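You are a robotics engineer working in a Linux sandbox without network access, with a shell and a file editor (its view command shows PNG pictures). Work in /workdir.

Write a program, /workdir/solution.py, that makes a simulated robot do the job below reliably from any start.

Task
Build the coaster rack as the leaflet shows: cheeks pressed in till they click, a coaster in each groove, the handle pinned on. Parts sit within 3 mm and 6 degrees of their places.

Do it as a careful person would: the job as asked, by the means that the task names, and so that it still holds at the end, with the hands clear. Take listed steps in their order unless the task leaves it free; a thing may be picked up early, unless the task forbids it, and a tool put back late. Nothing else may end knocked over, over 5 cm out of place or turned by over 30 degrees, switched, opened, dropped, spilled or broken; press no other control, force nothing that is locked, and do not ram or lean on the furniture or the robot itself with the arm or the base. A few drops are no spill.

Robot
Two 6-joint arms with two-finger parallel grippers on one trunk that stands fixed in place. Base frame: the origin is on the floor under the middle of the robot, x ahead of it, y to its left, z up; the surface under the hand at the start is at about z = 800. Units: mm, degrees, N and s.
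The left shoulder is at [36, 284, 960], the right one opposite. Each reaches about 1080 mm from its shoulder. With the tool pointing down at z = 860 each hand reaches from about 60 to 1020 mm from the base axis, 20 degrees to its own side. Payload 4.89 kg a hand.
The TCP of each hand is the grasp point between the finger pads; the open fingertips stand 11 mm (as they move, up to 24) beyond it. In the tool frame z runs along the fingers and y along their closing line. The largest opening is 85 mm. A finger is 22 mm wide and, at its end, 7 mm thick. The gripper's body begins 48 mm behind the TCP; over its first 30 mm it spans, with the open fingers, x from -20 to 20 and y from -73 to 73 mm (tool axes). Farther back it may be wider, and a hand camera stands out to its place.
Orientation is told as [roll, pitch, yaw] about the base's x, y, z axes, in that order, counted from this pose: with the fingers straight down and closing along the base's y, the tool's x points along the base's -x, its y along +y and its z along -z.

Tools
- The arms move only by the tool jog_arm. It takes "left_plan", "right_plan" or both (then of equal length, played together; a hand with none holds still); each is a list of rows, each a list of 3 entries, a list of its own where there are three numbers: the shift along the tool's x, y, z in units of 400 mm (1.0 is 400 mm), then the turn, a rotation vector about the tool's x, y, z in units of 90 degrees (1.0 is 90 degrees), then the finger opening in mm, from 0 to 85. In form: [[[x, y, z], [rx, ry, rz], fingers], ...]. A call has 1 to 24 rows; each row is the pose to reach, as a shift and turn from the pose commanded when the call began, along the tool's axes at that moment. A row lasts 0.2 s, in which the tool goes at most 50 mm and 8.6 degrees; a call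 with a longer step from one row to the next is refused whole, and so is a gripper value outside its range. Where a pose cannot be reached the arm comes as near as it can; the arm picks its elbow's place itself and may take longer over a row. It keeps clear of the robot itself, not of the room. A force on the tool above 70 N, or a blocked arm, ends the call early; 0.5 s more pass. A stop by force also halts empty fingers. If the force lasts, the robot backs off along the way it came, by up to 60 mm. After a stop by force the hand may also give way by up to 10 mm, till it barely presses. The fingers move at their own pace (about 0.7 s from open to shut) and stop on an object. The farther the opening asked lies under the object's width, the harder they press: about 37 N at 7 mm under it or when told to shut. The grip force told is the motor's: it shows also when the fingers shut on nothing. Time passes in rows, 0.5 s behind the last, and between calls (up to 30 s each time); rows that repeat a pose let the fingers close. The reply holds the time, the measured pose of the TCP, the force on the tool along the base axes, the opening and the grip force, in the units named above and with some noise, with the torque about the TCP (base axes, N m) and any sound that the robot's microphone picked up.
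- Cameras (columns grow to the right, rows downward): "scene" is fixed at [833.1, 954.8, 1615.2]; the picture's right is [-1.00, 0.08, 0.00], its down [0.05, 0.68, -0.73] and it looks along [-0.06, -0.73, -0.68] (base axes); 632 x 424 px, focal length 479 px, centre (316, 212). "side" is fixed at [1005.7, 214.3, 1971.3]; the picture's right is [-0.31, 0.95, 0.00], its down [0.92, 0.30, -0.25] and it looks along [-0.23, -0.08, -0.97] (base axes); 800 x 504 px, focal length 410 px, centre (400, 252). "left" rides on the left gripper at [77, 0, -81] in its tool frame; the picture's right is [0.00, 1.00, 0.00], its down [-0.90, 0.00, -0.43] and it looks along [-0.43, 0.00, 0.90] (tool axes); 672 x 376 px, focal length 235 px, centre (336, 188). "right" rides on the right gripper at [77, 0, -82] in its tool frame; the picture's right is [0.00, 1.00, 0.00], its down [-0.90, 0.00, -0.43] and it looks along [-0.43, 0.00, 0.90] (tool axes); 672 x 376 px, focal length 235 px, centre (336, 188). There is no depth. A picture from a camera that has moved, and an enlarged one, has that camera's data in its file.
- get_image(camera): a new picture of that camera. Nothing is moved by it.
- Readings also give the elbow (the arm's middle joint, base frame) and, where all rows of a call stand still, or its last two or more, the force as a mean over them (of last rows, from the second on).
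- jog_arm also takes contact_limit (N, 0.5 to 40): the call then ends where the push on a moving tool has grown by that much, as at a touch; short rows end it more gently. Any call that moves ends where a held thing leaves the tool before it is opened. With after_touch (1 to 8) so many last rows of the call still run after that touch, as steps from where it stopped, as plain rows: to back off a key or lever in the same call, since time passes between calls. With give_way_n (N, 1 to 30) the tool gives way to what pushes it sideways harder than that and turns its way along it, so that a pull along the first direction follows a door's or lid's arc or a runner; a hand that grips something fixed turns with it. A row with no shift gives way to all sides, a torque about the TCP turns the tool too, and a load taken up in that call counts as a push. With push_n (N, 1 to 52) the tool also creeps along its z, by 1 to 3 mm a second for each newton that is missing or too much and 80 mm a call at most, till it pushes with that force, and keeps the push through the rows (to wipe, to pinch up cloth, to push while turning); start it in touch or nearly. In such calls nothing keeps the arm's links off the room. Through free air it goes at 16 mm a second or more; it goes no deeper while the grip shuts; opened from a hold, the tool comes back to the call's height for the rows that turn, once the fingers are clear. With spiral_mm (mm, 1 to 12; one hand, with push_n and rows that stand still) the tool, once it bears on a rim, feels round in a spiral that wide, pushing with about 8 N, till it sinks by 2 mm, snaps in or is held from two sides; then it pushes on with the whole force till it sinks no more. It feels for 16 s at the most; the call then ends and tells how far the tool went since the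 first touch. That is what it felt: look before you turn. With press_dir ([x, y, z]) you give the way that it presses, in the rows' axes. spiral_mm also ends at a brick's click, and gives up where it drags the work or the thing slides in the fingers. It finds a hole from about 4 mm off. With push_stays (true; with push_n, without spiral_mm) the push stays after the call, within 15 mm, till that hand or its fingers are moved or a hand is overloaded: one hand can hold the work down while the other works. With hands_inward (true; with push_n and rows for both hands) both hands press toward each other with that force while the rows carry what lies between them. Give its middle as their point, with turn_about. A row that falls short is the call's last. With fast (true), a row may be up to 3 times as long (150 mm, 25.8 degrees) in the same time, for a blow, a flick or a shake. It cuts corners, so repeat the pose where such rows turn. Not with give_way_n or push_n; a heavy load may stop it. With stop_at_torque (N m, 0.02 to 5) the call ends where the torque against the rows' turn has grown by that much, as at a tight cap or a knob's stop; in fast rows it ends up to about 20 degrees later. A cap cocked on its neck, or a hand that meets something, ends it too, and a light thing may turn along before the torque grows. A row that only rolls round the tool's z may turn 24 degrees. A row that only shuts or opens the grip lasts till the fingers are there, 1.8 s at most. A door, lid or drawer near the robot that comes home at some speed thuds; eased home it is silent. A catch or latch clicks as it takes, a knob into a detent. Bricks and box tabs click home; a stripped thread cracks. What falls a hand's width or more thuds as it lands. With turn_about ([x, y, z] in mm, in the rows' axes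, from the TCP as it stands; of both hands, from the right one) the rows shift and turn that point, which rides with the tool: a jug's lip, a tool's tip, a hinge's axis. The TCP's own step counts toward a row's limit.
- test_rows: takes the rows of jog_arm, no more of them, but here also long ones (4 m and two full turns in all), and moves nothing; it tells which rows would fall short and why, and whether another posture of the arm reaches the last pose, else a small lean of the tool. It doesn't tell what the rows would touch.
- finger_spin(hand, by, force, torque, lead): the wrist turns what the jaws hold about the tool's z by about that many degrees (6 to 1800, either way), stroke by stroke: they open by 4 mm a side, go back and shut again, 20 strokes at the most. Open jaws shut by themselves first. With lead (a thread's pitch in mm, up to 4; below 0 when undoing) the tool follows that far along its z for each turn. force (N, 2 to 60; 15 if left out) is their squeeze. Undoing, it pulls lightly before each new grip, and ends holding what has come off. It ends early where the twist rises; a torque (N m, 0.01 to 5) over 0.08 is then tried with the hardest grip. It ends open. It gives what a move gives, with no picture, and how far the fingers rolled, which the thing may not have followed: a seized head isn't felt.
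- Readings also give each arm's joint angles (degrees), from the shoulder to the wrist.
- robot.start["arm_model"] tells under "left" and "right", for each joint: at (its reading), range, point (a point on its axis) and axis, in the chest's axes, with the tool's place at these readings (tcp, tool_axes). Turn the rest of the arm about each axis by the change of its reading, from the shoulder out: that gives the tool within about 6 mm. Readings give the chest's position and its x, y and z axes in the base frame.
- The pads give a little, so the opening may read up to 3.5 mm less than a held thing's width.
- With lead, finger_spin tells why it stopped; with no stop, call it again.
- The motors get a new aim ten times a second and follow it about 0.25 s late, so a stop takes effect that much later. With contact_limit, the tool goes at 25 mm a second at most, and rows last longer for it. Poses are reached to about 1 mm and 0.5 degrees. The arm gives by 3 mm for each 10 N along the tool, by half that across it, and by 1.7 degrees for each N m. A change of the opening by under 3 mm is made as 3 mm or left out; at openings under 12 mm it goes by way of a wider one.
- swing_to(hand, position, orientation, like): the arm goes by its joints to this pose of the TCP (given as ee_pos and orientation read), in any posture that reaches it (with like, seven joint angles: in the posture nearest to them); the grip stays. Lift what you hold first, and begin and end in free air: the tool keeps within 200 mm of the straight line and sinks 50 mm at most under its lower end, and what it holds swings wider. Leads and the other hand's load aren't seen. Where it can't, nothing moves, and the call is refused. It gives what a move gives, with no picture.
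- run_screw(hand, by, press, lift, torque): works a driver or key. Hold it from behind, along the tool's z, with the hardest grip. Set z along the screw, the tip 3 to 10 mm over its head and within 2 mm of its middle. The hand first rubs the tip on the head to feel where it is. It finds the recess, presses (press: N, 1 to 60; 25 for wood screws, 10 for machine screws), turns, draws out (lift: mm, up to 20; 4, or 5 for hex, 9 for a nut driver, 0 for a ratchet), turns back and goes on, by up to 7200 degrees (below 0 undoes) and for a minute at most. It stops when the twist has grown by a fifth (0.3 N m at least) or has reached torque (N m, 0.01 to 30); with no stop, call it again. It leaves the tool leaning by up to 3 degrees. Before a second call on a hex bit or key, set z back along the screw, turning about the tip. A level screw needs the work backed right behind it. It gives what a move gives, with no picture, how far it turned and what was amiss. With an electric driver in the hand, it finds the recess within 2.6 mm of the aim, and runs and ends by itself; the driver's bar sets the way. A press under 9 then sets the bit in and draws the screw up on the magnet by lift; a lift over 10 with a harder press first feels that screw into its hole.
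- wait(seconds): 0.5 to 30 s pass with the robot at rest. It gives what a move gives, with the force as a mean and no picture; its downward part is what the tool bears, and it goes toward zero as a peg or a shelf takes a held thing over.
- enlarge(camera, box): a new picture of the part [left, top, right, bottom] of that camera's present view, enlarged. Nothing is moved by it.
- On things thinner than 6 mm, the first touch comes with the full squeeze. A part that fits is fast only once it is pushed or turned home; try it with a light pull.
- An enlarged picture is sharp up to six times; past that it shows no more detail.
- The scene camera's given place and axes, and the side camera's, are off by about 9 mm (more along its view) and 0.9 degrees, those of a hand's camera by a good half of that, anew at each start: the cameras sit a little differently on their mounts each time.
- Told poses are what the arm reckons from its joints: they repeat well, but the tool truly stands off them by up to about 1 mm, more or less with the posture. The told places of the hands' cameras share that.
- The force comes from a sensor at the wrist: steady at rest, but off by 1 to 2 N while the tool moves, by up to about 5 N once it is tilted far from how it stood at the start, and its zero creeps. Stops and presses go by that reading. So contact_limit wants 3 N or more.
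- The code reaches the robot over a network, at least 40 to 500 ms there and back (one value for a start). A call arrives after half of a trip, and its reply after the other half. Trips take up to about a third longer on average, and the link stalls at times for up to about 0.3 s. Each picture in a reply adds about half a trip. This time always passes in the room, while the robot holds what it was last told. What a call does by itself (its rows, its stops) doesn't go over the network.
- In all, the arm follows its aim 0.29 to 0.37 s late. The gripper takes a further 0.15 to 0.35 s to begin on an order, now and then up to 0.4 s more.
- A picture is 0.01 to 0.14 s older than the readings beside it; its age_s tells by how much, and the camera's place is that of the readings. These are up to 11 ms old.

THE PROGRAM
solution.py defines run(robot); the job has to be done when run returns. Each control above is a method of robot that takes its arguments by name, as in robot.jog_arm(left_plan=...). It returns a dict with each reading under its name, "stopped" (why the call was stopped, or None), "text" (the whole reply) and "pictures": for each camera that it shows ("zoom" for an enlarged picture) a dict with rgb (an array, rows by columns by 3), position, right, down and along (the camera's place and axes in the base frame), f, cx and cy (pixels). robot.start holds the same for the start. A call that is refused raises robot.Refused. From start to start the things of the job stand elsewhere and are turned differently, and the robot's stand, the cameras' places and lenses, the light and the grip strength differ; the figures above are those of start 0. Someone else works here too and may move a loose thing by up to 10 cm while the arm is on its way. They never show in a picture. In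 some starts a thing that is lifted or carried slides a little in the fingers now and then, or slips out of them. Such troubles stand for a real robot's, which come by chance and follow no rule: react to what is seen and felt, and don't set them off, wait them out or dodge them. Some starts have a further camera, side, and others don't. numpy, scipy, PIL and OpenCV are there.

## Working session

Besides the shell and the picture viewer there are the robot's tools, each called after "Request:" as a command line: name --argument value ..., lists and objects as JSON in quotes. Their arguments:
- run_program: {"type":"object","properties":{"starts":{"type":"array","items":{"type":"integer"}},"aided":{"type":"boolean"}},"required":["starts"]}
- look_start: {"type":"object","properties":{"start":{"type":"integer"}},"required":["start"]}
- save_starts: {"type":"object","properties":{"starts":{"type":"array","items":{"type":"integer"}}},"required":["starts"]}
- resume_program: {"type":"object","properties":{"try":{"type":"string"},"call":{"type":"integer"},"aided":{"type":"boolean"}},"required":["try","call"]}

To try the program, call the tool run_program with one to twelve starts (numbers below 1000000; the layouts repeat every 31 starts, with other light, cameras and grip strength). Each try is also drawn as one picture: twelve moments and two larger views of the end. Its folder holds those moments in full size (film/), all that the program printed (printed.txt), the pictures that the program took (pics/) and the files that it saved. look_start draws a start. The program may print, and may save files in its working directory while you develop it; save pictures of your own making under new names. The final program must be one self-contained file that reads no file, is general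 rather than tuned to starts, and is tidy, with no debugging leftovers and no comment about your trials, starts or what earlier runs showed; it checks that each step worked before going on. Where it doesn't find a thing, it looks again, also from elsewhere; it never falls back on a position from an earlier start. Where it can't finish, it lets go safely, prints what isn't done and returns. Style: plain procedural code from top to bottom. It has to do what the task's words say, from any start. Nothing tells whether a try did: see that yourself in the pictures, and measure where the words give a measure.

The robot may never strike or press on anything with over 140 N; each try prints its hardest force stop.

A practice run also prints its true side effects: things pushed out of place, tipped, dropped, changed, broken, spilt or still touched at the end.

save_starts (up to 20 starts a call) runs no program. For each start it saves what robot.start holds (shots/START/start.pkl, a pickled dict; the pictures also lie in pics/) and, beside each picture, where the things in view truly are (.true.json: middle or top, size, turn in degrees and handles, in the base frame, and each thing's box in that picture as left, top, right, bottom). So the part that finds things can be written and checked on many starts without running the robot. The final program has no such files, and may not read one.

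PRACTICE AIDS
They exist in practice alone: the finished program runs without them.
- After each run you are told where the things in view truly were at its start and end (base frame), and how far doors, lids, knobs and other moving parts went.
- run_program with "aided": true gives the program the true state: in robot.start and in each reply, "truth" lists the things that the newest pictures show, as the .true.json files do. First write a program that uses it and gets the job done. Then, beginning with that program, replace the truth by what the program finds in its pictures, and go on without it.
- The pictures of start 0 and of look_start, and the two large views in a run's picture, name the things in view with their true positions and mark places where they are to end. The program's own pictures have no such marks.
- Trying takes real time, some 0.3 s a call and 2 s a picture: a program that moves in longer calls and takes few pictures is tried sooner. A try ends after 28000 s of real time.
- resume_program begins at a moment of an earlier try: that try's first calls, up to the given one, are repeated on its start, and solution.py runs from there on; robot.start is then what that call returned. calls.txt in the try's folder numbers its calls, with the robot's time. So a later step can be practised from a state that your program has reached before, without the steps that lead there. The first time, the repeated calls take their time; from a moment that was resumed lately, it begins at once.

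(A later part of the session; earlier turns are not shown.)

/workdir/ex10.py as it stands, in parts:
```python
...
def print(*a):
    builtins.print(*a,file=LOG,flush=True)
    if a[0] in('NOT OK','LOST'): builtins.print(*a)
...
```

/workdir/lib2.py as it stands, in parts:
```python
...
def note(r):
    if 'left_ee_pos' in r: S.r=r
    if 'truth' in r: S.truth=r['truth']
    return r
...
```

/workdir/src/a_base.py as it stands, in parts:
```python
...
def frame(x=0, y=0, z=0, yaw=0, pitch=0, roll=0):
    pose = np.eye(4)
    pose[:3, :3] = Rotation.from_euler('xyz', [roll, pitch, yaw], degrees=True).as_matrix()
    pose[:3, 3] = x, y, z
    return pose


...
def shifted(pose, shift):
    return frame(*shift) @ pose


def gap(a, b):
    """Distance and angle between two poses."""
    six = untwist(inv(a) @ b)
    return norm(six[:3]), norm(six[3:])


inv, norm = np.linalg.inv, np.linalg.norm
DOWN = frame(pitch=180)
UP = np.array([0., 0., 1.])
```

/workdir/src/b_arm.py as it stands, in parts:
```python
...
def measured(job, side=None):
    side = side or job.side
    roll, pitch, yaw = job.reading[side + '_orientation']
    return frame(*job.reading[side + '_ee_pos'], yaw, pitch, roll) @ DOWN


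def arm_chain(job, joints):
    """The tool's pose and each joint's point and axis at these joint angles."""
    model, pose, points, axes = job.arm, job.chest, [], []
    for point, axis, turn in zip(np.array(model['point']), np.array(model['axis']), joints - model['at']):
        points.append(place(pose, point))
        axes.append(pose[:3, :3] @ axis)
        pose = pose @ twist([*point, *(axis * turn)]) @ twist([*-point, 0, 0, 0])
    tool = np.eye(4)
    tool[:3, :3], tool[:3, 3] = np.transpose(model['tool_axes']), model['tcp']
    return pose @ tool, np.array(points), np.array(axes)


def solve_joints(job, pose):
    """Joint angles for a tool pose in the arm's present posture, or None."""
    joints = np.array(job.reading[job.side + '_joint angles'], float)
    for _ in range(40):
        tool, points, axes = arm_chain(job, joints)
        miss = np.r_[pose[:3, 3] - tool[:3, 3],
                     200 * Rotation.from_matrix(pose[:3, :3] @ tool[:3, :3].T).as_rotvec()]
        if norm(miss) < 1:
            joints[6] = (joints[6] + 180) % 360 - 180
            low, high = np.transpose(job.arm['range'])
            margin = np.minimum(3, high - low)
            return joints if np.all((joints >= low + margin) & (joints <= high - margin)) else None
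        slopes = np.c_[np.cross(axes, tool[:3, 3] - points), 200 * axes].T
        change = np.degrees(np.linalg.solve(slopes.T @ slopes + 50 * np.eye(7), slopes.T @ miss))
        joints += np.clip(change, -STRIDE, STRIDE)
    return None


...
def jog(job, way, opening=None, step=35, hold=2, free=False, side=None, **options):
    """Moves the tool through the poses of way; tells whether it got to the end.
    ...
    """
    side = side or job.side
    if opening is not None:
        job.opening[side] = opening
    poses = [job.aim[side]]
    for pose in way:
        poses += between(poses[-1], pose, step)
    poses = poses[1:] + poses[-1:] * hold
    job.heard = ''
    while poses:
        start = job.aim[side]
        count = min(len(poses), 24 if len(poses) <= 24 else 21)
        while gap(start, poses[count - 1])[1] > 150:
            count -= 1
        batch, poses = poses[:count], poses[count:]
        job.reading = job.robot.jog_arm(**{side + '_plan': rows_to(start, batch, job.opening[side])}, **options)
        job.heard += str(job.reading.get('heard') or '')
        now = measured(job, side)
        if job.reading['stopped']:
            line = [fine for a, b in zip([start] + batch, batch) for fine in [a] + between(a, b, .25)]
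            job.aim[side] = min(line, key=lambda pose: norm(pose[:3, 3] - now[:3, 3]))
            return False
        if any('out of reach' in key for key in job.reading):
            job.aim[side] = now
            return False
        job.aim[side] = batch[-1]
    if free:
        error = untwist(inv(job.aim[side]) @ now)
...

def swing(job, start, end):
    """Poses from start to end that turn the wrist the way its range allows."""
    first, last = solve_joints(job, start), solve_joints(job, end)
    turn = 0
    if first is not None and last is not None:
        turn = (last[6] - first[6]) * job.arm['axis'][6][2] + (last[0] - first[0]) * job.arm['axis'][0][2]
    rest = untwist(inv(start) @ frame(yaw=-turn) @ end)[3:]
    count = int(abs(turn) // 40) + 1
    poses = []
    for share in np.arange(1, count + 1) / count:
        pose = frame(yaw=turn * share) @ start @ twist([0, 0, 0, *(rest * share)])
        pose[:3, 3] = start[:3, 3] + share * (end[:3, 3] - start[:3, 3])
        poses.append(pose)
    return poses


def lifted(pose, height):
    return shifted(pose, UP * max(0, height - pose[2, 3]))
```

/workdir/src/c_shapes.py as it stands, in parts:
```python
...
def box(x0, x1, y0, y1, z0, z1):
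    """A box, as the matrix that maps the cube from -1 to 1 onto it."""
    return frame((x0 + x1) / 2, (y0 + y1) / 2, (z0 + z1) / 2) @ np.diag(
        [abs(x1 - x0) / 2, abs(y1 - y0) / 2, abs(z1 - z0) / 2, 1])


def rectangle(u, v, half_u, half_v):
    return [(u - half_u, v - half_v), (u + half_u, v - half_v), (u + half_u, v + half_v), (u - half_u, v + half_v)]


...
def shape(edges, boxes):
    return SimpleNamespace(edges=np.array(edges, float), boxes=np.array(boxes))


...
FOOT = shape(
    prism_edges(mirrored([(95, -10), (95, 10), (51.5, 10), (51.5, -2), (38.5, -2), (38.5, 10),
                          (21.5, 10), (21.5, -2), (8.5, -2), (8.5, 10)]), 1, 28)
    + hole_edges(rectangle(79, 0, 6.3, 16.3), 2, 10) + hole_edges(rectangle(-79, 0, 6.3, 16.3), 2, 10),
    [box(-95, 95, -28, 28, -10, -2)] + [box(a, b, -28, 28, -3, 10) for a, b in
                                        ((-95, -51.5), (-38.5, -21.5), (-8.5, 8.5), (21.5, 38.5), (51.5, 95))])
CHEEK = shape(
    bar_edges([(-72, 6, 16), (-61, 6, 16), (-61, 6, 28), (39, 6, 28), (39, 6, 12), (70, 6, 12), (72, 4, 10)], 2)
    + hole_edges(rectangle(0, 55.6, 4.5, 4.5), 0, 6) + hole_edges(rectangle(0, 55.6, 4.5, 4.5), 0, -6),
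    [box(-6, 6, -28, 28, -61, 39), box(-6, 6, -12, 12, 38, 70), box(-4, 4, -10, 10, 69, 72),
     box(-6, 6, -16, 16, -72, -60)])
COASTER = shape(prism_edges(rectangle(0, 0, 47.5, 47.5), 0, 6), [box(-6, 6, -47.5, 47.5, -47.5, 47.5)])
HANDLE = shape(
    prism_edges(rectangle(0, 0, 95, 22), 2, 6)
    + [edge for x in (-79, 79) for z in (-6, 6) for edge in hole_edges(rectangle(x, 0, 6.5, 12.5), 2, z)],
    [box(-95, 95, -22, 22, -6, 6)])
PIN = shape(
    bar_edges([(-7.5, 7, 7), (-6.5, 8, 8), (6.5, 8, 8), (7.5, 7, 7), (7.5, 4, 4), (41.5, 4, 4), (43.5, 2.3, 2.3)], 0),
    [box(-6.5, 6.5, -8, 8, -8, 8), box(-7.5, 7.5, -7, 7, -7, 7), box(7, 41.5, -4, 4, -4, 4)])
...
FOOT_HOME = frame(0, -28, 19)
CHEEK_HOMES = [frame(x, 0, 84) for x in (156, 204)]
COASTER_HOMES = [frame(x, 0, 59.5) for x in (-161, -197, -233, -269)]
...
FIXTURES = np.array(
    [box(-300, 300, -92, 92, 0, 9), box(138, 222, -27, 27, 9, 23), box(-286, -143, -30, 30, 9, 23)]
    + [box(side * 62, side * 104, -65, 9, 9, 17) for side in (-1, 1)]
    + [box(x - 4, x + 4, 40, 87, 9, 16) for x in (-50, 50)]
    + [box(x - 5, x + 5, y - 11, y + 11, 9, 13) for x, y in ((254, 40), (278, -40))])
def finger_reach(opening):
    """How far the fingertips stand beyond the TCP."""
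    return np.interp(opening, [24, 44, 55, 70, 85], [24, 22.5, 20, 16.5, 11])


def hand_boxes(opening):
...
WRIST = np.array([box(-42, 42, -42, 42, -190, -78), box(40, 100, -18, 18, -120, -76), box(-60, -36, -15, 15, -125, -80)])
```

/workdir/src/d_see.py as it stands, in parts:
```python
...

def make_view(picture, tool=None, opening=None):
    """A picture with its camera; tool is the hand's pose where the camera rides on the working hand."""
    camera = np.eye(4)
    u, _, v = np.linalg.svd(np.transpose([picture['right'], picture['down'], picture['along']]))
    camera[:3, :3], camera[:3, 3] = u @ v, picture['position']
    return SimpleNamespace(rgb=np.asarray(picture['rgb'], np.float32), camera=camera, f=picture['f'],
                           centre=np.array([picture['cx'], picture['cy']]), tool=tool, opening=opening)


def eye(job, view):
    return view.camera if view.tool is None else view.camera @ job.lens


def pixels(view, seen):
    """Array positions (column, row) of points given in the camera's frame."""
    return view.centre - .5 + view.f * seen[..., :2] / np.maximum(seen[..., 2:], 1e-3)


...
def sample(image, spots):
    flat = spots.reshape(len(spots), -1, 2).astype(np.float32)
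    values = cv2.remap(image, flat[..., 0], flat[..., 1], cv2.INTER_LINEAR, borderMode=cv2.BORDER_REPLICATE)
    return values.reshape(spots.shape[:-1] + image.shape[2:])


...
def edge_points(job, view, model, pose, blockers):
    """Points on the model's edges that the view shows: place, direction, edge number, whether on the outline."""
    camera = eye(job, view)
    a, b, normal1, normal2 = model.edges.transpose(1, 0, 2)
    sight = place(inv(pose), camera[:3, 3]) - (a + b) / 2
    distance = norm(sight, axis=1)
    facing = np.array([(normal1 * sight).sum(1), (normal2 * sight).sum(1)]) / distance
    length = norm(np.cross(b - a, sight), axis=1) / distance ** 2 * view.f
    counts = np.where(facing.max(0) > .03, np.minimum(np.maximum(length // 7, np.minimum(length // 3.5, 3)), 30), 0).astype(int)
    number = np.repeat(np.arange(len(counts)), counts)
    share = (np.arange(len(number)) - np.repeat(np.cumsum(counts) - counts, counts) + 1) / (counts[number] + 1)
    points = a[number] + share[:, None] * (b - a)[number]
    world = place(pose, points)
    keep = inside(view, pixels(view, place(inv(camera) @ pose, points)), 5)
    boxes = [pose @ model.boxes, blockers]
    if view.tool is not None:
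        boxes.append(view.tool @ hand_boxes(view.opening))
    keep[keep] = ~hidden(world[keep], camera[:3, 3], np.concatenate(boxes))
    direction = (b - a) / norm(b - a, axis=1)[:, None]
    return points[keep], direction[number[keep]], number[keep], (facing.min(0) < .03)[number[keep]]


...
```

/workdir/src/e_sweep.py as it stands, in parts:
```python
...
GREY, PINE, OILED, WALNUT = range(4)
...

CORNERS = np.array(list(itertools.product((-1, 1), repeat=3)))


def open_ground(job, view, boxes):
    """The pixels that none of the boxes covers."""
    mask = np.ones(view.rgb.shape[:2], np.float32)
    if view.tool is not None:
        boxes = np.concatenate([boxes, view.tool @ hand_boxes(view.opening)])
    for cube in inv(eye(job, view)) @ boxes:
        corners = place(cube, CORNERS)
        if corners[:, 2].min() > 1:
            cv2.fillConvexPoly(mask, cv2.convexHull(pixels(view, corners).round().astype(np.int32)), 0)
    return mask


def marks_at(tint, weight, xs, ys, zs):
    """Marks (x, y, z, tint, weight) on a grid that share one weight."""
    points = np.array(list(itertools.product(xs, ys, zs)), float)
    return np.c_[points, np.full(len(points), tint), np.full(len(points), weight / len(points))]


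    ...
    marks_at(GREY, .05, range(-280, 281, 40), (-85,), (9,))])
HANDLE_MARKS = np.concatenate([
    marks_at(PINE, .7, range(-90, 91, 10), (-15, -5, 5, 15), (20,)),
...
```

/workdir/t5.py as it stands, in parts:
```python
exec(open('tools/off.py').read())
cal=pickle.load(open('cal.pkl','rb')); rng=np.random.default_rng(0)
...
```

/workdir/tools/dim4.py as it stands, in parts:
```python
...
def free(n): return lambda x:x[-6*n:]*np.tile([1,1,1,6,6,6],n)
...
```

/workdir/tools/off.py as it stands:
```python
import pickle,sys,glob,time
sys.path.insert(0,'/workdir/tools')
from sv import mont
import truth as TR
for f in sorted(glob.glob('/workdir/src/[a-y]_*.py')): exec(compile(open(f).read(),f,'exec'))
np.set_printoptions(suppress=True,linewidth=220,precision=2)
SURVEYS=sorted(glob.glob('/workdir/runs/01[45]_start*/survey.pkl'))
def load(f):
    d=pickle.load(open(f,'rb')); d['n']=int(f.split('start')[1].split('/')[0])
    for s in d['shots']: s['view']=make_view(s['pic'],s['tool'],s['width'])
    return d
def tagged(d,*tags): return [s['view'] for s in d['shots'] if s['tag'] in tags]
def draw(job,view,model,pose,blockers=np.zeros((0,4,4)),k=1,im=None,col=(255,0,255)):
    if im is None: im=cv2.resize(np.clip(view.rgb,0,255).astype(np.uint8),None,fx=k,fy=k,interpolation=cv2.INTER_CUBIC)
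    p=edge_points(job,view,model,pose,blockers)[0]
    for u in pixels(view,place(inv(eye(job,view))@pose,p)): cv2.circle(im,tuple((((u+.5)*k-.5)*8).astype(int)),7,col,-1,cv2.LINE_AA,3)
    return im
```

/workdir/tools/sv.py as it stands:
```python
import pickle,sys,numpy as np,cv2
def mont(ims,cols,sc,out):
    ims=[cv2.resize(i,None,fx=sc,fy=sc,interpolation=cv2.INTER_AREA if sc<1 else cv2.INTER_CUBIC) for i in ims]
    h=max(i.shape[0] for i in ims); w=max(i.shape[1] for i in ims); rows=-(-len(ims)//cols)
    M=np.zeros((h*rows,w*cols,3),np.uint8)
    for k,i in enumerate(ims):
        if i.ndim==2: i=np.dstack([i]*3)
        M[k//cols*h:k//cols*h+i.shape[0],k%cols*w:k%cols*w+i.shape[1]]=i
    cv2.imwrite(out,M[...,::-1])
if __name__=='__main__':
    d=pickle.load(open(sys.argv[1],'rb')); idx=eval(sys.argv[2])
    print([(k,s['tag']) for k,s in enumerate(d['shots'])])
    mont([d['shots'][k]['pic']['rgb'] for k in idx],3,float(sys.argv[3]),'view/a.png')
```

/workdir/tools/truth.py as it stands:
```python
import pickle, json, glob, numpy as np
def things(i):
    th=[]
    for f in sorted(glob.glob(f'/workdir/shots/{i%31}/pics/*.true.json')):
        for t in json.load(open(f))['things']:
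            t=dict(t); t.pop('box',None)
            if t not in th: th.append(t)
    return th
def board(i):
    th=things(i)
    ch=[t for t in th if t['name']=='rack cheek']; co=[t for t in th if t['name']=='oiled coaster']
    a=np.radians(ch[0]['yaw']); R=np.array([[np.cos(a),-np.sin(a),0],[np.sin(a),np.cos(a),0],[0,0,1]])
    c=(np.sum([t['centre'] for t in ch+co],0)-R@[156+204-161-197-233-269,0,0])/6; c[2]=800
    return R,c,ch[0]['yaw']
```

```bash
cd /workdir && python3 - <<'E'
s=open('src/b_arm.py').read()
s=s.replace("    return frame(*job.reading[side + '_ee_pos'], yaw, pitch, roll) @ DOWN","    return inv(job.origin) @ frame(*job.reading[side + '_ee_pos'], yaw, pitch, roll) @ DOWN")
s=s.replace("    model, pose, points, axes = job.arm, job.chest, [], []","    model, pose, points, axes = job.arm, inv(job.origin) @ job.chest, [], []")
s=s.replace("    for _ in range(40):","    for _ in range(25):")
s=s.replace("    job.heard = ''\n","")
s=s.replace('''        if job.reading['stopped']:
            line''','''        note(job, 'stop', str(job.reading['stopped'])[:110], job.reading[side + '_wrist_force']) if job.reading['stopped'] else 0  #DEV
        note(job, 'short', job.reading['text'][-300:]) if any('out of reach' in key for key in job.reading) else 0  #DEV
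        if 'left the tool' in (job.reading['stopped'] or ''):
            job.aim[side] = now
            return False
        if job.reading['stopped']:
            line''')
old=s[s.index('def swing('):s.index('def lifted(')]
new='''def swing(job, start, end):
    """The poses that the tool passes when its joints go evenly from start to end, with their angles; or None."""
    first, last = solve_joints(job, start), solve_joints(job, end)
    if first is None or last is None:
        return None
    count = int(max(abs(last - first).max() / 8, gap(start, end)[0] / 30)) + 1
    angles = np.linspace(first, last, count + 1)[1:]
    return [arm_chain(job, joints)[0] for joints in angles[:-1]] + [end], angles


'''
s=s.replace(old,new)
open('src/b_arm.py','w').write(s)
s=open('src/d_see.py').read()
s=s.replace("    return view.camera if view.tool is None else view.camera @ job.lens","    return inv(job.origin) @ view.camera @ (np.eye(4) if view.hand is None else job.lens)")
s=s.replace('''def make_view(picture, tool=None, opening=None):
    """A picture with its camera; tool is the hand's pose where the camera rides on the working hand."""''','''def make_view(picture, hand=None):
    """A picture with its camera; where that rides on the working hand, hand holds the boxes of the gripper."""''')
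s=s.replace("tool=tool, opening=opening)","hand=hand)")
s=s.replace('''    if view.tool is not None:
        boxes.append(view.tool @ hand_boxes(view.opening))''','''    if view.hand is not None:
        boxes.append(inv(job.origin) @ view.hand)''')
open('src/d_see.py','w').write(s)
s=open('src/e_sweep.py').read()
s=s.replace('''    if view.tool is not None:
        boxes = np.concatenate([boxes, view.tool @ hand_boxes(view.opening)])''','''    if view.hand is not None:
        boxes = np.concatenate([boxes, inv(job.origin) @ view.hand])''')
s=s.replace("CORNERS = np.array(list(itertools.product((-1, 1), repeat=3)))\n\n\n","")
s=s[:s.index('HANDLE_MARKS')]
open('src/e_sweep.py','w').write(s)
s=open('src/c_shapes.py').read()
s=s.replace('''def rectangle(u''','''CORNERS = np.array(list(itertools.product((-1, 1), repeat=3)))


def cloud(boxes, spacing):
    """Points all over the faces of the boxes."""
    points = []
    for cube in boxes:
        counts = np.ceil(2 * norm(cube[:3, :3], axis=0) / spacing).astype(int) + 1
        grid = np.array(list(itertools.product(*[np.linspace(-1, 1, count) for count in counts])))
        points.append(place(cube, grid[abs(grid).max(1) == 1]))
    return np.concatenate(points)


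def rectangle(u''')
open('src/c_shapes.py','w').write(s)
s=open('tools/off.py').read()
s=s.replace("s['view']=make_view(s['pic'],s['tool'],s['width'])","s['view']=make_view(s['pic'],s['tool']@hand_boxes(s['width'])); s['view'].tool=s['tool']")
s+="def note(job,*a): pass\n"
open('tools/off.py','w').write(s)
E
cat > src/f_kinds.py <<'E'


# ---------------------------------------------------------------- the kinds of parts

def hand_cloud(*openings):
    return np.concatenate([cloud(hand_boxes(opening), 6) for opening in openings] + [cloud(WRIST, 10)])


def make_kind(width, opening, holds, **facts):
    """holds are (fingertips' place in the part, heading, tilt, cost); width is the part's between the fingers."""
    holds = [(frame(*tips, heading, tilt) @ frame(z=finger_reach(width)) @ DOWN, cost) for tips, heading, tilt, cost in holds]
    return SimpleNamespace(width=width, opening=opening, holds=sorted(holds, key=lambda hold: hold[1]),
                           taking=hand_cloud(opening, width), leaving=hand_cloud(width + 5), holding=hand_cloud(width),
                           cloud=cloud(facts['shape'].boxes, 4), **facts)


def plate_marks(tint, half, heights):
    return np.concatenate([marks_at(tint, .7, (-3, 3), np.linspace(-half, half, 7), heights),
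                           marks_at(tint, -.3, (0,), (-half - 16, half + 16), heights)])


# twins: turns that leave the part the same.  gives: degrees it may be left to roll as the fingers close.
# leans: pitches and rolls it may rest at.  bite: the least overlap of the pads.  base: the patch it stands on.
# way and lead: in which direction it goes home, and from how far.  sideways: the axes across that direction.
CHEEK_KIND = make_kind(
    name='cheek', shape=CHEEK, width=12, opening=26, twins=[frame(), frame(yaw=180)], gives=[0], leans=([0], [0]),
    holds=[((0, 0, 36), 90, tilt, -tilt / 4) for tilt in (0, -8, -16)],
    marks=plate_marks(PINE, 20, (40, 75, 110)), bite=14, base=(12, 22), way=-UP, lead=21, sideways=np.eye(3)[[0, 1]])
COASTER_KIND = make_kind(
    name='coaster', shape=COASTER, width=12, opening=22, gives=[0], leans=([0], [0]),
    twins=[frame(yaw=yaw, roll=roll) for yaw in (0, 180) for roll in (0, 90, 180, 270)],
    holds=[((0, y, 47.5 - depth), 90, tilt, (33 - depth) / 5 - y / 20 - tilt / 15)
           for y in (0, -16, -31) for depth in (33, 28, 22, 16) for tilt in (0, -12, -20, -28)],
    marks=plate_marks(OILED, 40, (30, 60, 90)), bite=9, base=(12, 52), way=-UP, lead=22, sideways=np.eye(3)[[0, 1]] * [1, .3, 1])
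HANDLE_KIND = make_kind(
    name='handle', shape=HANDLE, width=44, opening=55, gives=[0, 10], leans=(range(-12, 13, 2), range(-36, 37, 3)),
    twins=[frame(yaw=yaw, roll=roll) for yaw in (0, 180) for roll in (0, 180)],
    holds=[((x, 0, z), heading, tilt, abs(x) / 15 + .8 * (z + 3) + abs(tilt) / 10)
           for x in (0, -15, 15, -30, 30, -45, 45) for z in (-3, -1, 1, 3) for heading in (0, 180)
           for tilt in (0, -12, 12, -24, 24)],
    marks=np.concatenate([marks_at(PINE, .7, range(-90, 91, 10), (-15, -5, 5, 15), (20,)),
                          marks_at(PINE, -.15, range(-90, 91, 10), (-32, 32), (20,)),
                          marks_at(PINE, -.15, (-104, 104), (-15, -5, 5, 15), (20,))]),
    bite=4, base=(22, 22), way=-UP, lead=42, sideways=np.eye(3)[[0, 1]])
PIN_KIND = make_kind(
    name='pin', shape=PIN, width=16, opening=30, gives=[0, 12, 30], leans=(range(-12, 29, 2), range(-45, 45, 9)),
    twins=[frame(roll=roll) for roll in (0, 90, 180, 270)],
    holds=[((-5, 0, z), heading, tilt, (z + 4) / 2 + (180 - heading) / 120 + abs(tilt) / 12)
           for z in (-4, -2, 0) for heading in (180, 0) for tilt in range(-40, 41, 10)],
    marks=np.concatenate([marks_at(WALNUT, .35, (-5, 0, 5), (-6, -2, 2, 6), (13,)),
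                          marks_at(WALNUT, .35, range(10, 39, 3), (-1.5, 1.5), (13,)),
                          marks_at(WALNUT, -.15, range(15, 44, 4), (-9, 9), (13,)),
                          marks_at(WALNUT, -.075, (-6, 0, 6), (-15, 15), (13,)),
                          marks_at(WALNUT, -.075, (-15, 52), (-5, 0, 5), (13,))]),
    bite=6, base=(50, 16), way=np.array([1., 0, 0]), lead=43, sideways=np.eye(3)[[2, 1]] * 1.3)


def make_parts():
    """The parts in the leaflet's order, each with where it is delivered and where it may go."""
    holes = [frame(102.5, -28, 145.4, 180), frame(-102.5, -28, 145.4)]
    rows = ([(CHEEK_KIND, home, [frame(x, -28, 90)]) for home, x in zip(CHEEK_HOMES, (-79, 79))]
            + [(COASTER_KIND, home, [frame(x, -28, 64.5)]) for home, x in zip(COASTER_HOMES, (45, -45, 15, -15))]
            + [(HANDLE_KIND, None, [frame(0, -28, 135)]), (PIN_KIND, None, holes), (PIN_KIND, None, holes)])
    return [SimpleNamespace(kind=kind, pose=pose, goals=goals, step=step, sure=pose is not None, done=False)
            for step, (kind, pose, goals) in enumerate(rows)]
E
cat > src/g_room.py <<'E'


# ---------------------------------------------------------------- room to move

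# To be kept clear of: the leaflet's stand at one end of the board, and the tray, press and post behind it.
SURROUNDINGS = np.array(
    [box(-560, -316, y, 360, 0, min(270, 1.75 * (y + 145))) for y in range(-125, 20, 20)]
    + [box(-316, -40, 153, 360, 0, 52), box(-560, 640, 198, 360, 0, 220), box(136, 250, 161, 360, 0, 210),
       box(230, 420, 148, 360, 0, 65), box(422, 640, 115, 360, 0, 700), box(438, 640, 78, 360, 0, 700)])
MAP_CORNER, MAP_SIZE = np.array([-560, -320]), np.array([1200, 680])
BALL = 52 * np.array([place(frame(yaw=yaw, pitch=pitch), -UP) for yaw in range(0, 360, 45) for pitch in (15, 50, 90)])


def other_boxes(job, part=None, foresee=False):
    """The boxes of the foot and of all parts but this one; with foresee, as they will stand at its turn."""
    boxes = [FOOT_HOME @ FOOT.boxes]
    for other in job.parts:
        pose = other.pose
        if foresee and other.step < part.step and other.kind is not PIN_KIND:
            pose = other.goals[0]
        if other is not part and pose is not None:
            boxes.append(pose @ other.kind.shape.boxes)
    return np.concatenate(boxes)


def make_room(*boxes):
    """Height maps of the workplace with these boxes, in millimetre cells, widened by several margins."""
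    heights = np.zeros(MAP_SIZE[::-1], np.float32)
    for corners in sorted((place(cube, CORNERS) for cube in np.concatenate([SURROUNDINGS, FIXTURES, *boxes])),
                          key=lambda corners: corners[:, 2].max()):
        outline = cv2.convexHull(np.round(corners[:, :2] - MAP_CORNER).astype(np.int32))
        cv2.fillConvexPoly(heights, outline, corners[:, 2].max())
    return {margin: cv2.dilate(heights, cv2.getStructuringElement(cv2.MORPH_ELLIPSE, (2 * margin + 1,) * 2))
            for margin in (0, 1, 3, 6, 12)}


def heights_at(heights, points):
    cells = np.clip(np.round(points[..., :2] - MAP_CORNER).astype(int), 0, MAP_SIZE - 1)
    return heights[cells[..., 1], cells[..., 0]]


def sunk(heights, points):
    """By how much the points would have to rise to be above the heights."""
    return (heights_at(heights, points) - points[..., 2]).max(-1)


def crowding(room, points):
    """What it costs to have the points there: nothing in the open, without limit where they touch."""
    cost = 0
    for margin, tighter in ((12, .7), (6, 2), (3, 5), (1, np.inf)):
        if sunk(room[margin], points) < -1.8:
            break
        cost = tighter
    return cost


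def arm_cloud(job, joints):
    """Points under the forearm and the wrist."""
    tool, points, _ = arm_chain(job, joints)
    spine = [*points[3:6], place(tool, [0, 0, -242]), place(tool, [0, 0, -190])]
    centres = np.concatenate([np.linspace(a, b, int(norm(b - a) / 30) + 2) for a, b in zip(spine, spine[1:])])
    return (centres[:, None] + BALL).reshape(-1, 3)


def reachable(job, room, tool, rise=50):
    """Whether the arm has room and reach for this pose and for one above it."""
    for pose in (tool, shifted(tool, UP * rise)):
        joints = solve_joints(job, pose)
        if joints is None or not 12 < joints[3] < 158 or sunk(room[6], arm_cloud(job, joints)) > 0:
            return False
    return True


def travel(job, pose, opening=None):
    """Takes the empty hand up, over whatever is in its way and down to the pose."""
    room, start = make_room(other_boxes(job)), job.aim[job.side]
    hand = hand_cloud(job.opening[job.side], opening or job.opening[job.side])
    height = 200 if gap(start, pose)[0] > 40 else 0
    for _ in range(4):
        way = swing(job, lifted(start, height), lifted(pose, height))
        if way is None:
            return False
        lack = max(sunk(room[12], np.concatenate([place(tool, hand), arm_cloud(job, joints)])) for tool, joints in zip(*way))
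        if lack < -12:
            if start[2, 3] < height and not jog(job, [lifted(start, height)], hold=0):
                return False
            return jog(job, way[0] + [pose], opening, free=True)
        height = max(height, min(start[2, 3], pose[2, 3])) + lack + 18
    return False


def seats(kind, pose):
    """The poses that count as this one with the part's top up, or that it rolls to when gripped, with their costs."""
    for twin in (pose @ turn for turn in kind.twins):
        if twin[2, 2] > .6:
            roll = np.degrees(np.arcsin(twin[2, 1]))
            for ease in sorted({float(np.clip(roll, -give, give)) for give in kind.gives}):
                yield twin @ frame(roll=-ease), abs(ease) / 10 + abs(roll - ease) / 20


def plan_hold(job, kind, pose, room, goals=(), goal_room=None):
    """The best way to take a part that lies at the pose, such that it can be let go at one of the goals; or None."""
    options, ends = [], {}
    for (seat, seat_cost), (number, (hold, cost)) in itertools.product(seats(kind, pose), enumerate(kind.holds)):
        cost += seat_cost + crowding(room, place(seat @ hold, kind.taking))
        if not goals:
            options.append((cost, seat, hold, None))
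        for which, goal in enumerate(goals if cost < np.inf else ()):
            if (number, which) not in ends:
                ends[number, which] = crowding(goal_room, place(goal @ hold, kind.leaving))
            options.append((cost + ends[number, which] + sum(np.divide(gap(seat, goal), (600, 150))), seat, hold, goal))
    for cost, seat, hold, goal in sorted(options, key=lambda option: option[0])[:250]:
        if cost < np.inf and reachable(job, room, seat @ hold) and (goal is None or suits(job, kind, goal_room, goal, hold)):
            return SimpleNamespace(cost=cost, seat=seat, hold=hold, goal=goal)
    return None


def led_up(kind, goal):
    """Where a part waits before it goes home."""
    return goal @ frame(*-kind.way * kind.lead)


def suits(job, kind, room, goal, hold):
    return (crowding(room, place(goal @ hold, kind.leaving)) < np.inf and reachable(job, room, goal @ hold)
            and reachable(job, room, led_up(kind, goal) @ hold, 15))


def resting(kind, ground, pose, leans=None):
    """The pose that a part at this place and heading comes to rest in."""
    yaw = np.degrees(np.arctan2(pose[1, 0], pose[0, 0]))
    poses = [frame(*pose[:2, 3], 0, yaw, pitch, roll) for pitch, roll in itertools.product(*leans or kind.leans)]
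    poses = [shifted(pose, UP * sunk(ground, place(pose, kind.cloud))) for pose in poses]
    return min(poses, key=lambda pose: place(pose, kind.cloud.mean(0))[2])
E
cat > t7.py <<'E'
exec(open('tools/off.py').read())
def true_pose(t,K,kind,ground):
    c=place(inv(K),t['centre']); yaw=t['yaw']-np.degrees(np.arctan2(K[1,0],K[0,0]))
    P=frame(*c,yaw)
    if kind is PIN_KIND: P=P@frame(-PINOFF)
    return resting(kind,ground,P)
PINOFF=18
def make_job(i):
    st=pickle.load(open(f'shots/{i}/start.pkl','rb')); R,c,yaw=TR.board(i); K=frame(*c,yaw)
    job=SimpleNamespace(reading=st,side='left',arm=st['arm_model']['left'],chest=frame(*st['chest position']),origin=K,parts=make_parts(),lens=np.eye(4))
    th=TR.things(i); ground=make_room()[0]
    loose=[t for t in th if t['name']=='rack handle']+[t for t in th if t['name']=='tusk pin']
    for p,t in zip(job.parts[6:],loose): p.pose=true_pose(t,K,p.kind,ground); p.truth=t
    return job
if __name__=='__main__':
    job=make_job(0); print(job.parts[7].truth)
    for i in range(31):
        job=make_job(i)
        print(i,*[(round(place(p.pose,[PINOFF*(p.kind is PIN_KIND),0,0])[2]-p.truth['centre'][2]+800,1).item(),round(np.degrees(np.arccos(p.pose[2,2]))),p.truth['tilt']) for p in job.parts[6:]])
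E
python3 t7.py
```

```text
{'name': 'tusk pin', 'centre': [426.0, -183.0, 813.0], 'size': [51.0, 16.0, 16.0], 'yaw': -166.0, 'tilt': 11, 'foot_top_z': [800.0, 825.0]}
0 (5.8, 36, 9) (0.1, 18, 11) (-0.2, 6, 7)
1 (0.0, 0, 0) (-0.2, 6, 7) (-0.2, 6, 7)
2 (0.6, 12, 15) (-0.7, 8, 21) (1.0, 21, 0)
3 (0.2, 15, 10) (-0.4, 18, 10) (-0.2, 6, 90)
4 (0.0, 0, 0) (-0.2, 6, 90) (1.8, 18, 8)
5 (0.0, 0, 0) (-0.2, 6, 7) (-0.2, 6, 7)
6 (0.0, 0, 0) (-0.2, 6, 7) (-0.2, 6, 7)
7 (0.0, 0, 0) (-0.2, 6, 7) (-0.2, 6, 7)
8 (-0.2, 18, 19) (0.7, 10, 10) (0.6, 20, 10)
9 (0.0, 0, 0) (-0.2, 6, 7) (-0.2, 6, 7)
10 (0.0, 0, 0) (-0.2, 6, 7) (0.1, 10, 21)
11 (0.0, 0, 0) (-0.2, 6, 7) (-0.1, 6, 18)/workdir/t7.py:19: RuntimeWarning: invalid value encountered in arccos
  print(i,*[(round(place(p.pose,[PINOFF*(p.kind is PIN_KIND),0,0])[2]-p.truth['centre'][2]+800,1).item(),round(np.degrees(np.arccos(p.pose[2,2]))),p.truth['tilt']) for p in job.parts[6:]])
Traceback (most recent call last):
  File "/workdir/t7.py", line 19, in <module>
    print(i,*[(round(place(p.pose,[PINOFF*(p.kind is PIN_KIND),0,0])[2]-p.truth['centre'][2]+800,1).item(),round(np.degrees(np.arccos(p.pose[2,2]))),p.truth['tilt']) for p in job.parts[6:]])
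                                                                                                           ~~~~~^^^^^^^^^^^^^^^^^^^^^^^^^^^^^^^^^^^^
ValueError: cannot convert float NaN to integer
```

```bash
cd /workdir && sed -i 's/leans=(range(-12, 29, 2), range(-45, 45, 9))/leans=(range(-11, 28, 2), range(-45, 45, 9))/' src/f_kinds.py && cat > t8.py <<'E'
exec(open('t7.py').read().split("if __name__")[0])
def show(plan):
    if plan is None: return 'NONE'
    T=plan.seat@plan.hold; tip=place(plan.hold,[0,0,24]); 
    return '%.1f[%d,%d,%d t%d h%d]'%(plan.cost,*tip.round(),round(np.degrees(np.arccos(min(1,-plan.hold[2,2])))),np.degrees(np.arctan2(-plan.hold[1,0],-plan.hold[0,0])).round())
for i in range(31):
    job=make_job(i); out=[]; t=time.time()
    for p in job.parts:
        if p.step in (0,1,3) and i>5: continue
        if p.step in (4,5) and i>5: continue
        room=make_room(other_boxes(job,p,True))
        pl=plan_hold(job,p.kind,p.pose,room,p.goals,room)
        out.append(show(pl))
        if p.step>=6 and (pl is None or pl.cost>6):
            out.append('(now '+show(plan_hold(job,p.kind,p.pose,make_room(other_boxes(job,p))))+')')
    print(i,*out,round(time.time()-t,1))
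E
python3 t8.py
```

```text
0 0.4[0,0,36 t0 h90] 0.2[0,0,36 t0 h90] 7.8[0,-31,15 t28 h90] 7.7[0,-31,15 t28 h90] 7.4[0,0,14 t0 h90] NONE NONE (now NONE) 2.5[-5,0,-4 t10 h180] 5.4[-5,0,0 t10 h180] 2.3
1 0.4[0,0,36 t0 h90] 0.2[0,0,36 t0 h90] 7.8[0,-31,15 t28 h90] 7.7[0,-31,15 t28 h90] 7.4[0,0,14 t0 h90] NONE NONE (now 0.0[0,0,-4 t0 h0]) 5.4[-5,0,0 t0 h180] 2.6[-5,0,-4 t10 h180] 1.3
2 0.4[0,0,36 t0 h90] 0.2[0,0,36 t0 h90] 7.8[0,-31,15 t28 h90] 7.7[0,-31,15 t28 h90] 7.4[0,0,14 t0 h90] NONE NONE (now 2.6[0,0,-4 t0 h0]) 2.4[-5,0,-2 t0 h180] 3.2[-5,0,-4 t10 h180] 2.2
3 0.4[0,0,36 t0 h90] 0.2[0,0,36 t0 h90] 9.9[0,-16,31 t20 h90] 9.3[0,-31,25 t20 h90] 7.4[0,0,14 t0 h90] NONE NONE (now NONE) 6.8[-5,0,0 t10 h180] (now 6.7[-5,0,-4 t10 h180]) NONE (now NONE) 2.6
4 0.4[0,0,36 t0 h90] 0.2[0,0,36 t0 h90] 7.8[0,-31,15 t28 h90] 7.7[0,-31,15 t28 h90] 7.4[0,0,14 t0 h90] NONE 3.1[-30,0,-4 t0 h0] 2.4[-5,0,-4 t10 h180] 5.0[-5,0,-4 t40 h180] 1.3
5 0.4[0,0,36 t0 h90] 0.2[0,0,36 t0 h90] 9.4[0,-31,25 t20 h90] 7.7[0,-31,15 t28 h90] 7.4[0,0,14 t0 h90] NONE NONE (now 0.0[0,0,-4 t0 h0]) 7.6[-5,0,-2 t0 h180] (now 5.8[-5,0,-4 t10 h180]) 2.5[-5,0,-4 t10 h180] 1.5
6 7.8[0,-31,15 t28 h90] NONE (now 0.0[0,0,-4 t0 h0]) NONE (now NONE) 2.2[-5,0,-4 t10 h180] 0.9
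7 7.8[0,-31,15 t28 h90] 3.4[15,0,-4 t0 h0] 2.6[-5,0,-2 t0 h180] 10.7[-5,0,-2 t20 h180] (now 4.7[-5,0,-2 t20 h180]) 0.9
8 9.4[0,-31,25 t20 h90] 5.1[15,0,-2 t0 h0] 5.0[-5,0,0 t10 h180] 4.1[-5,0,-4 t40 h180] 1.1
9 7.8[0,-31,15 t28 h90] NONE (now 0.0[0,0,-4 t0 h0]) NONE (now NONE) 2.5[-5,0,-4 t10 h180] 0.9
10 9.4[0,-31,25 t20 h90] NONE (now 0.0[0,0,-4 t0 h0]) NONE (now NONE) 10.7[-5,0,-2 t20 h180] (now 3.5[-5,0,-2 t30 h180]) 1.1
11 9.4[0,-31,25 t20 h90] 5.7[-44,0,-4 t24 h0] 2.4[-5,0,-4 t10 h180] 4.1[-5,0,0 t10 h180] 0.8
12 7.8[0,-31,15 t28 h90] NONE (now 2.0[0,0,-4 t0 h0]) 3.0[-5,0,-4 t10 h180] 2.4[-5,0,-2 t0 h180] 1.0
13 7.8[0,-31,15 t28 h90] NONE (now NONE) 7.5[-5,0,0 t10 h180] (now 2.6[-5,0,-4 t0 h180]) 2.2[-5,0,-2 t0 h180] 4.9
14 7.8[0,-31,15 t28 h90] NONE (now 0.0[0,0,-4 t0 h0]) 2.7[-5,0,-2 t0 h180] NONE (now NONE) 1.0
15 7.8[0,-31,15 t28 h90] NONE (now NONE) 2.8[-5,0,-4 t10 h180] 9.4[-5,0,-2 t20 h180] (now 3.4[-5,0,-2 t20 h180]) 1.7
16 7.8[0,-31,15 t28 h90] NONE (now NONE) 2.2[-5,0,-4 t10 h180] 2.7[-5,0,-4 t10 h180] 1.6
17 7.8[0,-31,15 t28 h90] NONE (now 3.9[0,0,0 t0 h0]) 3.0[-5,0,-4 t10 h180] 2.7[-5,0,-2 t0 h180] 1.0
18 9.4[0,-31,25 t20 h90] NONE (now 0.0[0,0,-4 t0 h0]) 8.4[-5,0,0 t0 h180] (now NONE) 7.2[-5,0,0 t20 h180] (now 5.7[-5,0,0 t20 h180]) 1.0
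19 7.8[0,-31,15 t28 h90] 4.0[-45,0,-4 t0 h0] 2.2[-5,0,-4 t10 h180] 3.2[-5,0,-2 t0 h180] 0.7
20 9.4[0,-31,25 t20 h90] 1.5[0,0,-4 t0 h0] NONE (now NONE) 2.9[-5,0,-2 t0 h180] 1.2
21 9.4[0,-31,25 t20 h90] 3.8[45,0,-4 t0 h0] 5.7[-5,0,0 t10 h0] 2.9[-5,0,-2 t0 h180] 1.1
22 7.8[0,-31,15 t28 h90] 4.1[45,0,-4 t0 h0] NONE (now 1.5[-5,0,-4 t10 h180]) 2.2[-5,0,-2 t0 h180] 0.7
23 7.8[0,-31,15 t28 h90] 5.3[-45,0,-4 t0 h0] 4.7[-5,0,-4 t20 h0] 2.6[-5,0,-4 t10 h180] 0.8
24 9.4[0,-31,25 t20 h90] NONE (now NONE) NONE (now 7.8[-5,0,0 t10 h180]) NONE (now NONE) 1.9
25 7.8[0,-31,15 t28 h90] 2.0[-15,0,-4 t0 h0] NONE (now NONE) 2.6[-5,0,-4 t10 h180] 1.0
26 7.8[0,-31,15 t28 h90] NONE (now 0.0[0,0,-4 t0 h0]) 2.0[-5,0,-4 t10 h180] 2.2[-5,0,-4 t10 h180] 0.9
27 7.8[0,-31,15 t28 h90] NONE (now 0.0[0,0,-4 t0 h0]) 13.6[-5,0,-2 t20 h180] (now NONE) 3.4[-5,0,-2 t0 h180] 1.2
28 7.8[0,-31,15 t28 h90] 5.2[45,0,-4 t12 h0] 8.9[-5,0,-4 t10 h0] (now 9.2[-5,0,-2 t20 h0]) 9.3[-5,0,-2 t0 h0] (now 7.5[-5,0,-2 t0 h0]) 0.9
29 7.8[0,-31,15 t28 h90] 6.2[-15,0,0 t0 h0] (now 5.8[15,0,0 t0 h0]) 4.0[-5,0,-2 t0 h0] 2.4[-5,0,-4 t10 h180] 1.7
30 9.4[0,-31,25 t20 h90] NONE (now NONE) 3.1[-5,0,-4 t10 h180] 3.3[-5,0,-4 t10 h180] 1.7
```

```bash
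cd /workdir && cat > t9.py <<'E'
exec(open('t7.py').read().split("if __name__")[0])
def why(i,k,foresee):
    job=make_job(i); p=job.parts[k]; room=make_room(other_boxes(job,p,foresee)); res=[]
    for seat,sc in seats(p.kind,p.pose):
        for hold,c in p.kind.holds:
            pts=place(seat@hold,p.kind.taking); d=heights_at(room[0],pts)-pts[:,2]; j=d.argmax()
            res.append((d[j],j,seat,hold,pts[j]))
    res.sort(key=lambda r:r[0]); free=[r for r in res if r[0]<-1]
    nre=sum(reachable(job,room,r[2]@r[3]) for r in free[:60])
    r=res[0]; print(i,p.kind.name,p.pose[:3,3].round(),'tilt',round(np.degrees(np.arccos(min(1,p.pose[2,2])))),p.truth['tilt'],'free',len(free),'reach',nre,'best %.1f'%r[0],'hand pt',p.kind.taking[r[1]].round(),'at',r[4].round(),solve_joints(job,r[2]@r[3]))
for a in ((0,6,0),(3,6,0),(13,6,0),(15,6,0),(16,6,0),(24,6,0),(30,6,0),(3,8,1),(6,7,1),(9,7,1),(10,7,1),(14,8,1),(20,7,1),(24,8,0),(25,7,0)): why(*a)
E
python3 t9.py
```

```text
0 handle [186. 108.  18.] tilt 36 9 free 0 reach 0 best 139.0 hand pt [ 20. -68. -83.] at [ 98. 199.  81.] None
3 handle [-203.  111.   12.] tilt 15 10 free 0 reach 0 best 2.6 hand pt [  8. -53. -16.] at [-245.  163.   49.] [-43.42  18.63   0.   116.35 131.    93.04  52.69]
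13 handle [ 87. 107.  14.] tilt 21 23 free 188 reach 0 best -11.1 hand pt [-11. -29.  22.] at [ 77. 136.  11.] [30.42 76.62  0.    8.03 74.11 92.93 74.69]
15 handle [ 48. 100.  15.] tilt 27 30 free 0 reach 0 best 23.6 hand pt [ -42.  -42. -181.] at [ 51. 200. 196.] None
16 handle [-102.  104.   16.] tilt 30 11 free 0 reach 0 best 32.9 hand pt [ -42.  -42. -171.] at [ -4. 200. 187.] None
24 handle [138. 112.  12.] tilt 15 10 free 20 reach 12 best -6.1 hand pt [-11.  26.  22.] at [94. 92. 15.] [-19.82  18.52   0.   115.55 124.19  81.54  62.98]
30 handle [-39. 102.  15.] tilt 27 27 free 0 reach 0 best 119.7 hand pt [-20. -68. -88.] at [-59. 199. 100.] [-23.02  22.7    0.   108.45 115.44  96.56  67.9 ]
3 pin [299. 103.   9.] tilt 5 90 free 0 reach 0 best 14.3 hand pt [ 14.  46. -15.] at [308. 148.  51.] [ 26.95  23.25   0.   111.66 130.44 104.34 -72.48]
6 pin [184.  52.  18.] tilt 5 7 free 0 reach 0 best 1.5 hand pt [-6. 28. 18.] at [171.  26.  21.] [33.03 67.67  0.   27.9  81.36 69.23 54.42]
9 pin [  58. -108.    9.] tilt 5 7 free 0 reach 0 best 64.0 hand pt [  3. -46. -15.] at [ 51. -62.  48.] [ 25.02  38.61   0.    85.48 124.98  94.93  79.99]
10 pin [241. -37.  18.] tilt 5 7 free 0 reach 0 best 0.8 hand pt [-6. 22. 24.] at [221. -24.  22.] None
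14 pin [266. 100.  13.] tilt 36 11 free 0 reach 0 best 1.8 hand pt [11.  8. 24.] at [267.  90.   7.] [ 51.02  70.18   0.    32.26 108.13 125.01  69.8 ]
20 pin [ 180. -110.    9.] tilt 5 90 free 0 reach 0 best 0.5 hand pt [-11. -22.  24.] at [164. -89.   8.] [ -7.99 -12.93   0.   152.68 139.15  85.04  82.99]
24 pin [273. 126.   9.] tilt 5 90 free 0 reach 0 best 53.3 hand pt [ -6. -22.  24.] at [277. 150.  12.] [ 14.79  23.51   0.   119.7  151.5  113.67  70.06]
25 pin [  80. -108.    9.] tilt 5 7 free 0 reach 0 best 0.5 hand pt [-11.  18.  24.] at [ 85. -89.   8.] [  29.66   32.1     0.     97.07  130.17   94.9  -101.38]
```

```bash
cd /workdir && cat > t6.py <<'E'
exec(open('tools/off.py').read())
cal=pickle.load(open('cal.pkl','rb')); ims=[]
def wire(job,v,boxes,k):
    im=cv2.resize(np.clip(v.rgb*1.25,0,255).astype(np.uint8),None,fx=k,fy=k,interpolation=cv2.INTER_CUBIC)
    for b in boxes:
        c=place(inv(eye(job,v))@b,CORNERS)
        if c[:,2].min()<10: continue
        u=((pixels(v,c)+.5)*k).astype(int)
        for a in range(8):
            for m in (1,2,4):
                if not a&m: cv2.line(im,tuple(u[a]),tuple(u[a|m]),(0,255,0) if a&1 else (255,0,255),1,cv2.LINE_AA)
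    return im
B=np.array([box(-310,-45,155,280,0,50),box(140,165,165,190,0,200),box(165,205,150,215,0,55),box(215,245,165,205,0,205),box(235,370,150,195,0,60),box(425,480,118,165,0,200)]+[box(x,x+100,200,300,0,.1) for x in range(0,400,100)])
if __name__=='__main__':
  for f in [SURVEYS[i] for i in (1,)]:
    d=load(f); job=SimpleNamespace(); job.origin,job.lens=cal[d['n']]
    for v in tagged(d,'over')[1:]: ims.append(wire(job,v,B,2)[250:])
  mont(ims,1,1,'view/a.png')
E
python3 t6.py
```

```text
(no output)
```

View /workdir/view/a.png

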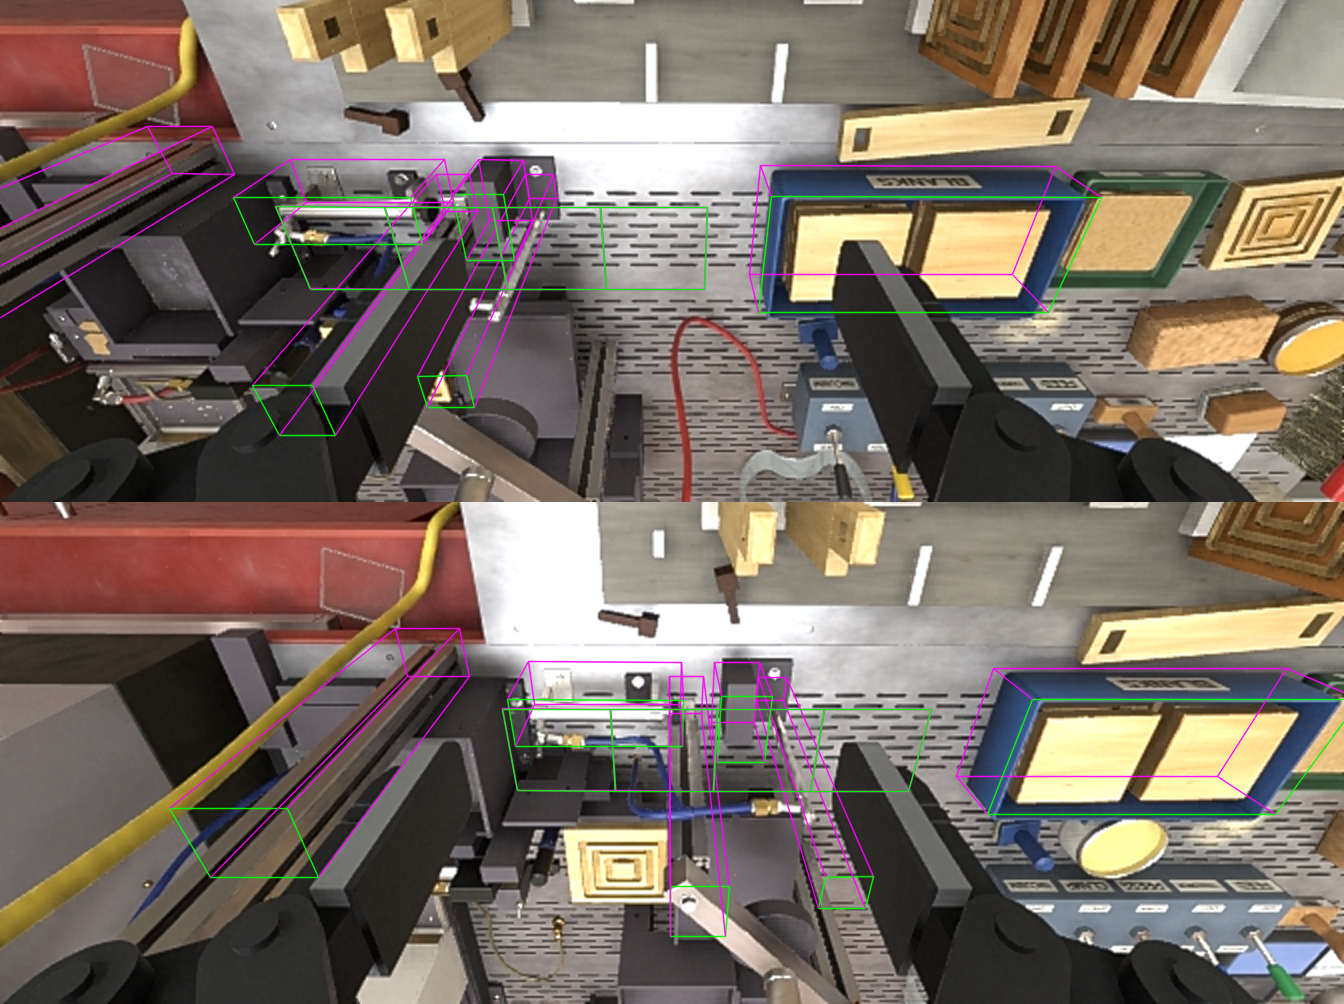

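```bash
cd /workdir && cat > t10.py <<'E'
exec(open('tools/off.py').read())
cal=pickle.load(open('cal.pkl','rb')); ims=[]
X,Y=np.meshgrid(np.arange(-340,480,1.),np.arange(260,100,-1.))
rows=[]
for f in [SURVEYS[i] for i in (0,1,2,5,9,11)]:
    d=load(f); job=SimpleNamespace(); job.origin,job.lens=cal[d['n']]
    v=tagged(d,'over'); parts=[]
    for view,(a,b) in zip((v[0],v[2]),((0,400),(400,820))):
        parts.append(sample(view.rgb,pixels(view,place(inv(eye(job,view)),np.stack([X,Y,X*0],-1))))[:,a:b])
    im=cv2.resize(np.clip(np.concatenate(parts,1)*1.2,0,255).astype(np.uint8),None,fx=1.6,fy=1.3,interpolation=cv2.INTER_CUBIC)
    for x in range(-300,480,100): cv2.putText(im,'|%d'%x,(int((x+340)*1.6)-2,205),0,.4,(255,0,0))
    for y in (150,170,190): cv2.line(im,(0,int((260-y)*1.3)),(1400,int((260-y)*1.3)),(0,255,0),1)
    rows.append(im)
mont(rows,1,1,'view/a.png')
E
python3 t10.py
```

```text
(no output)
```

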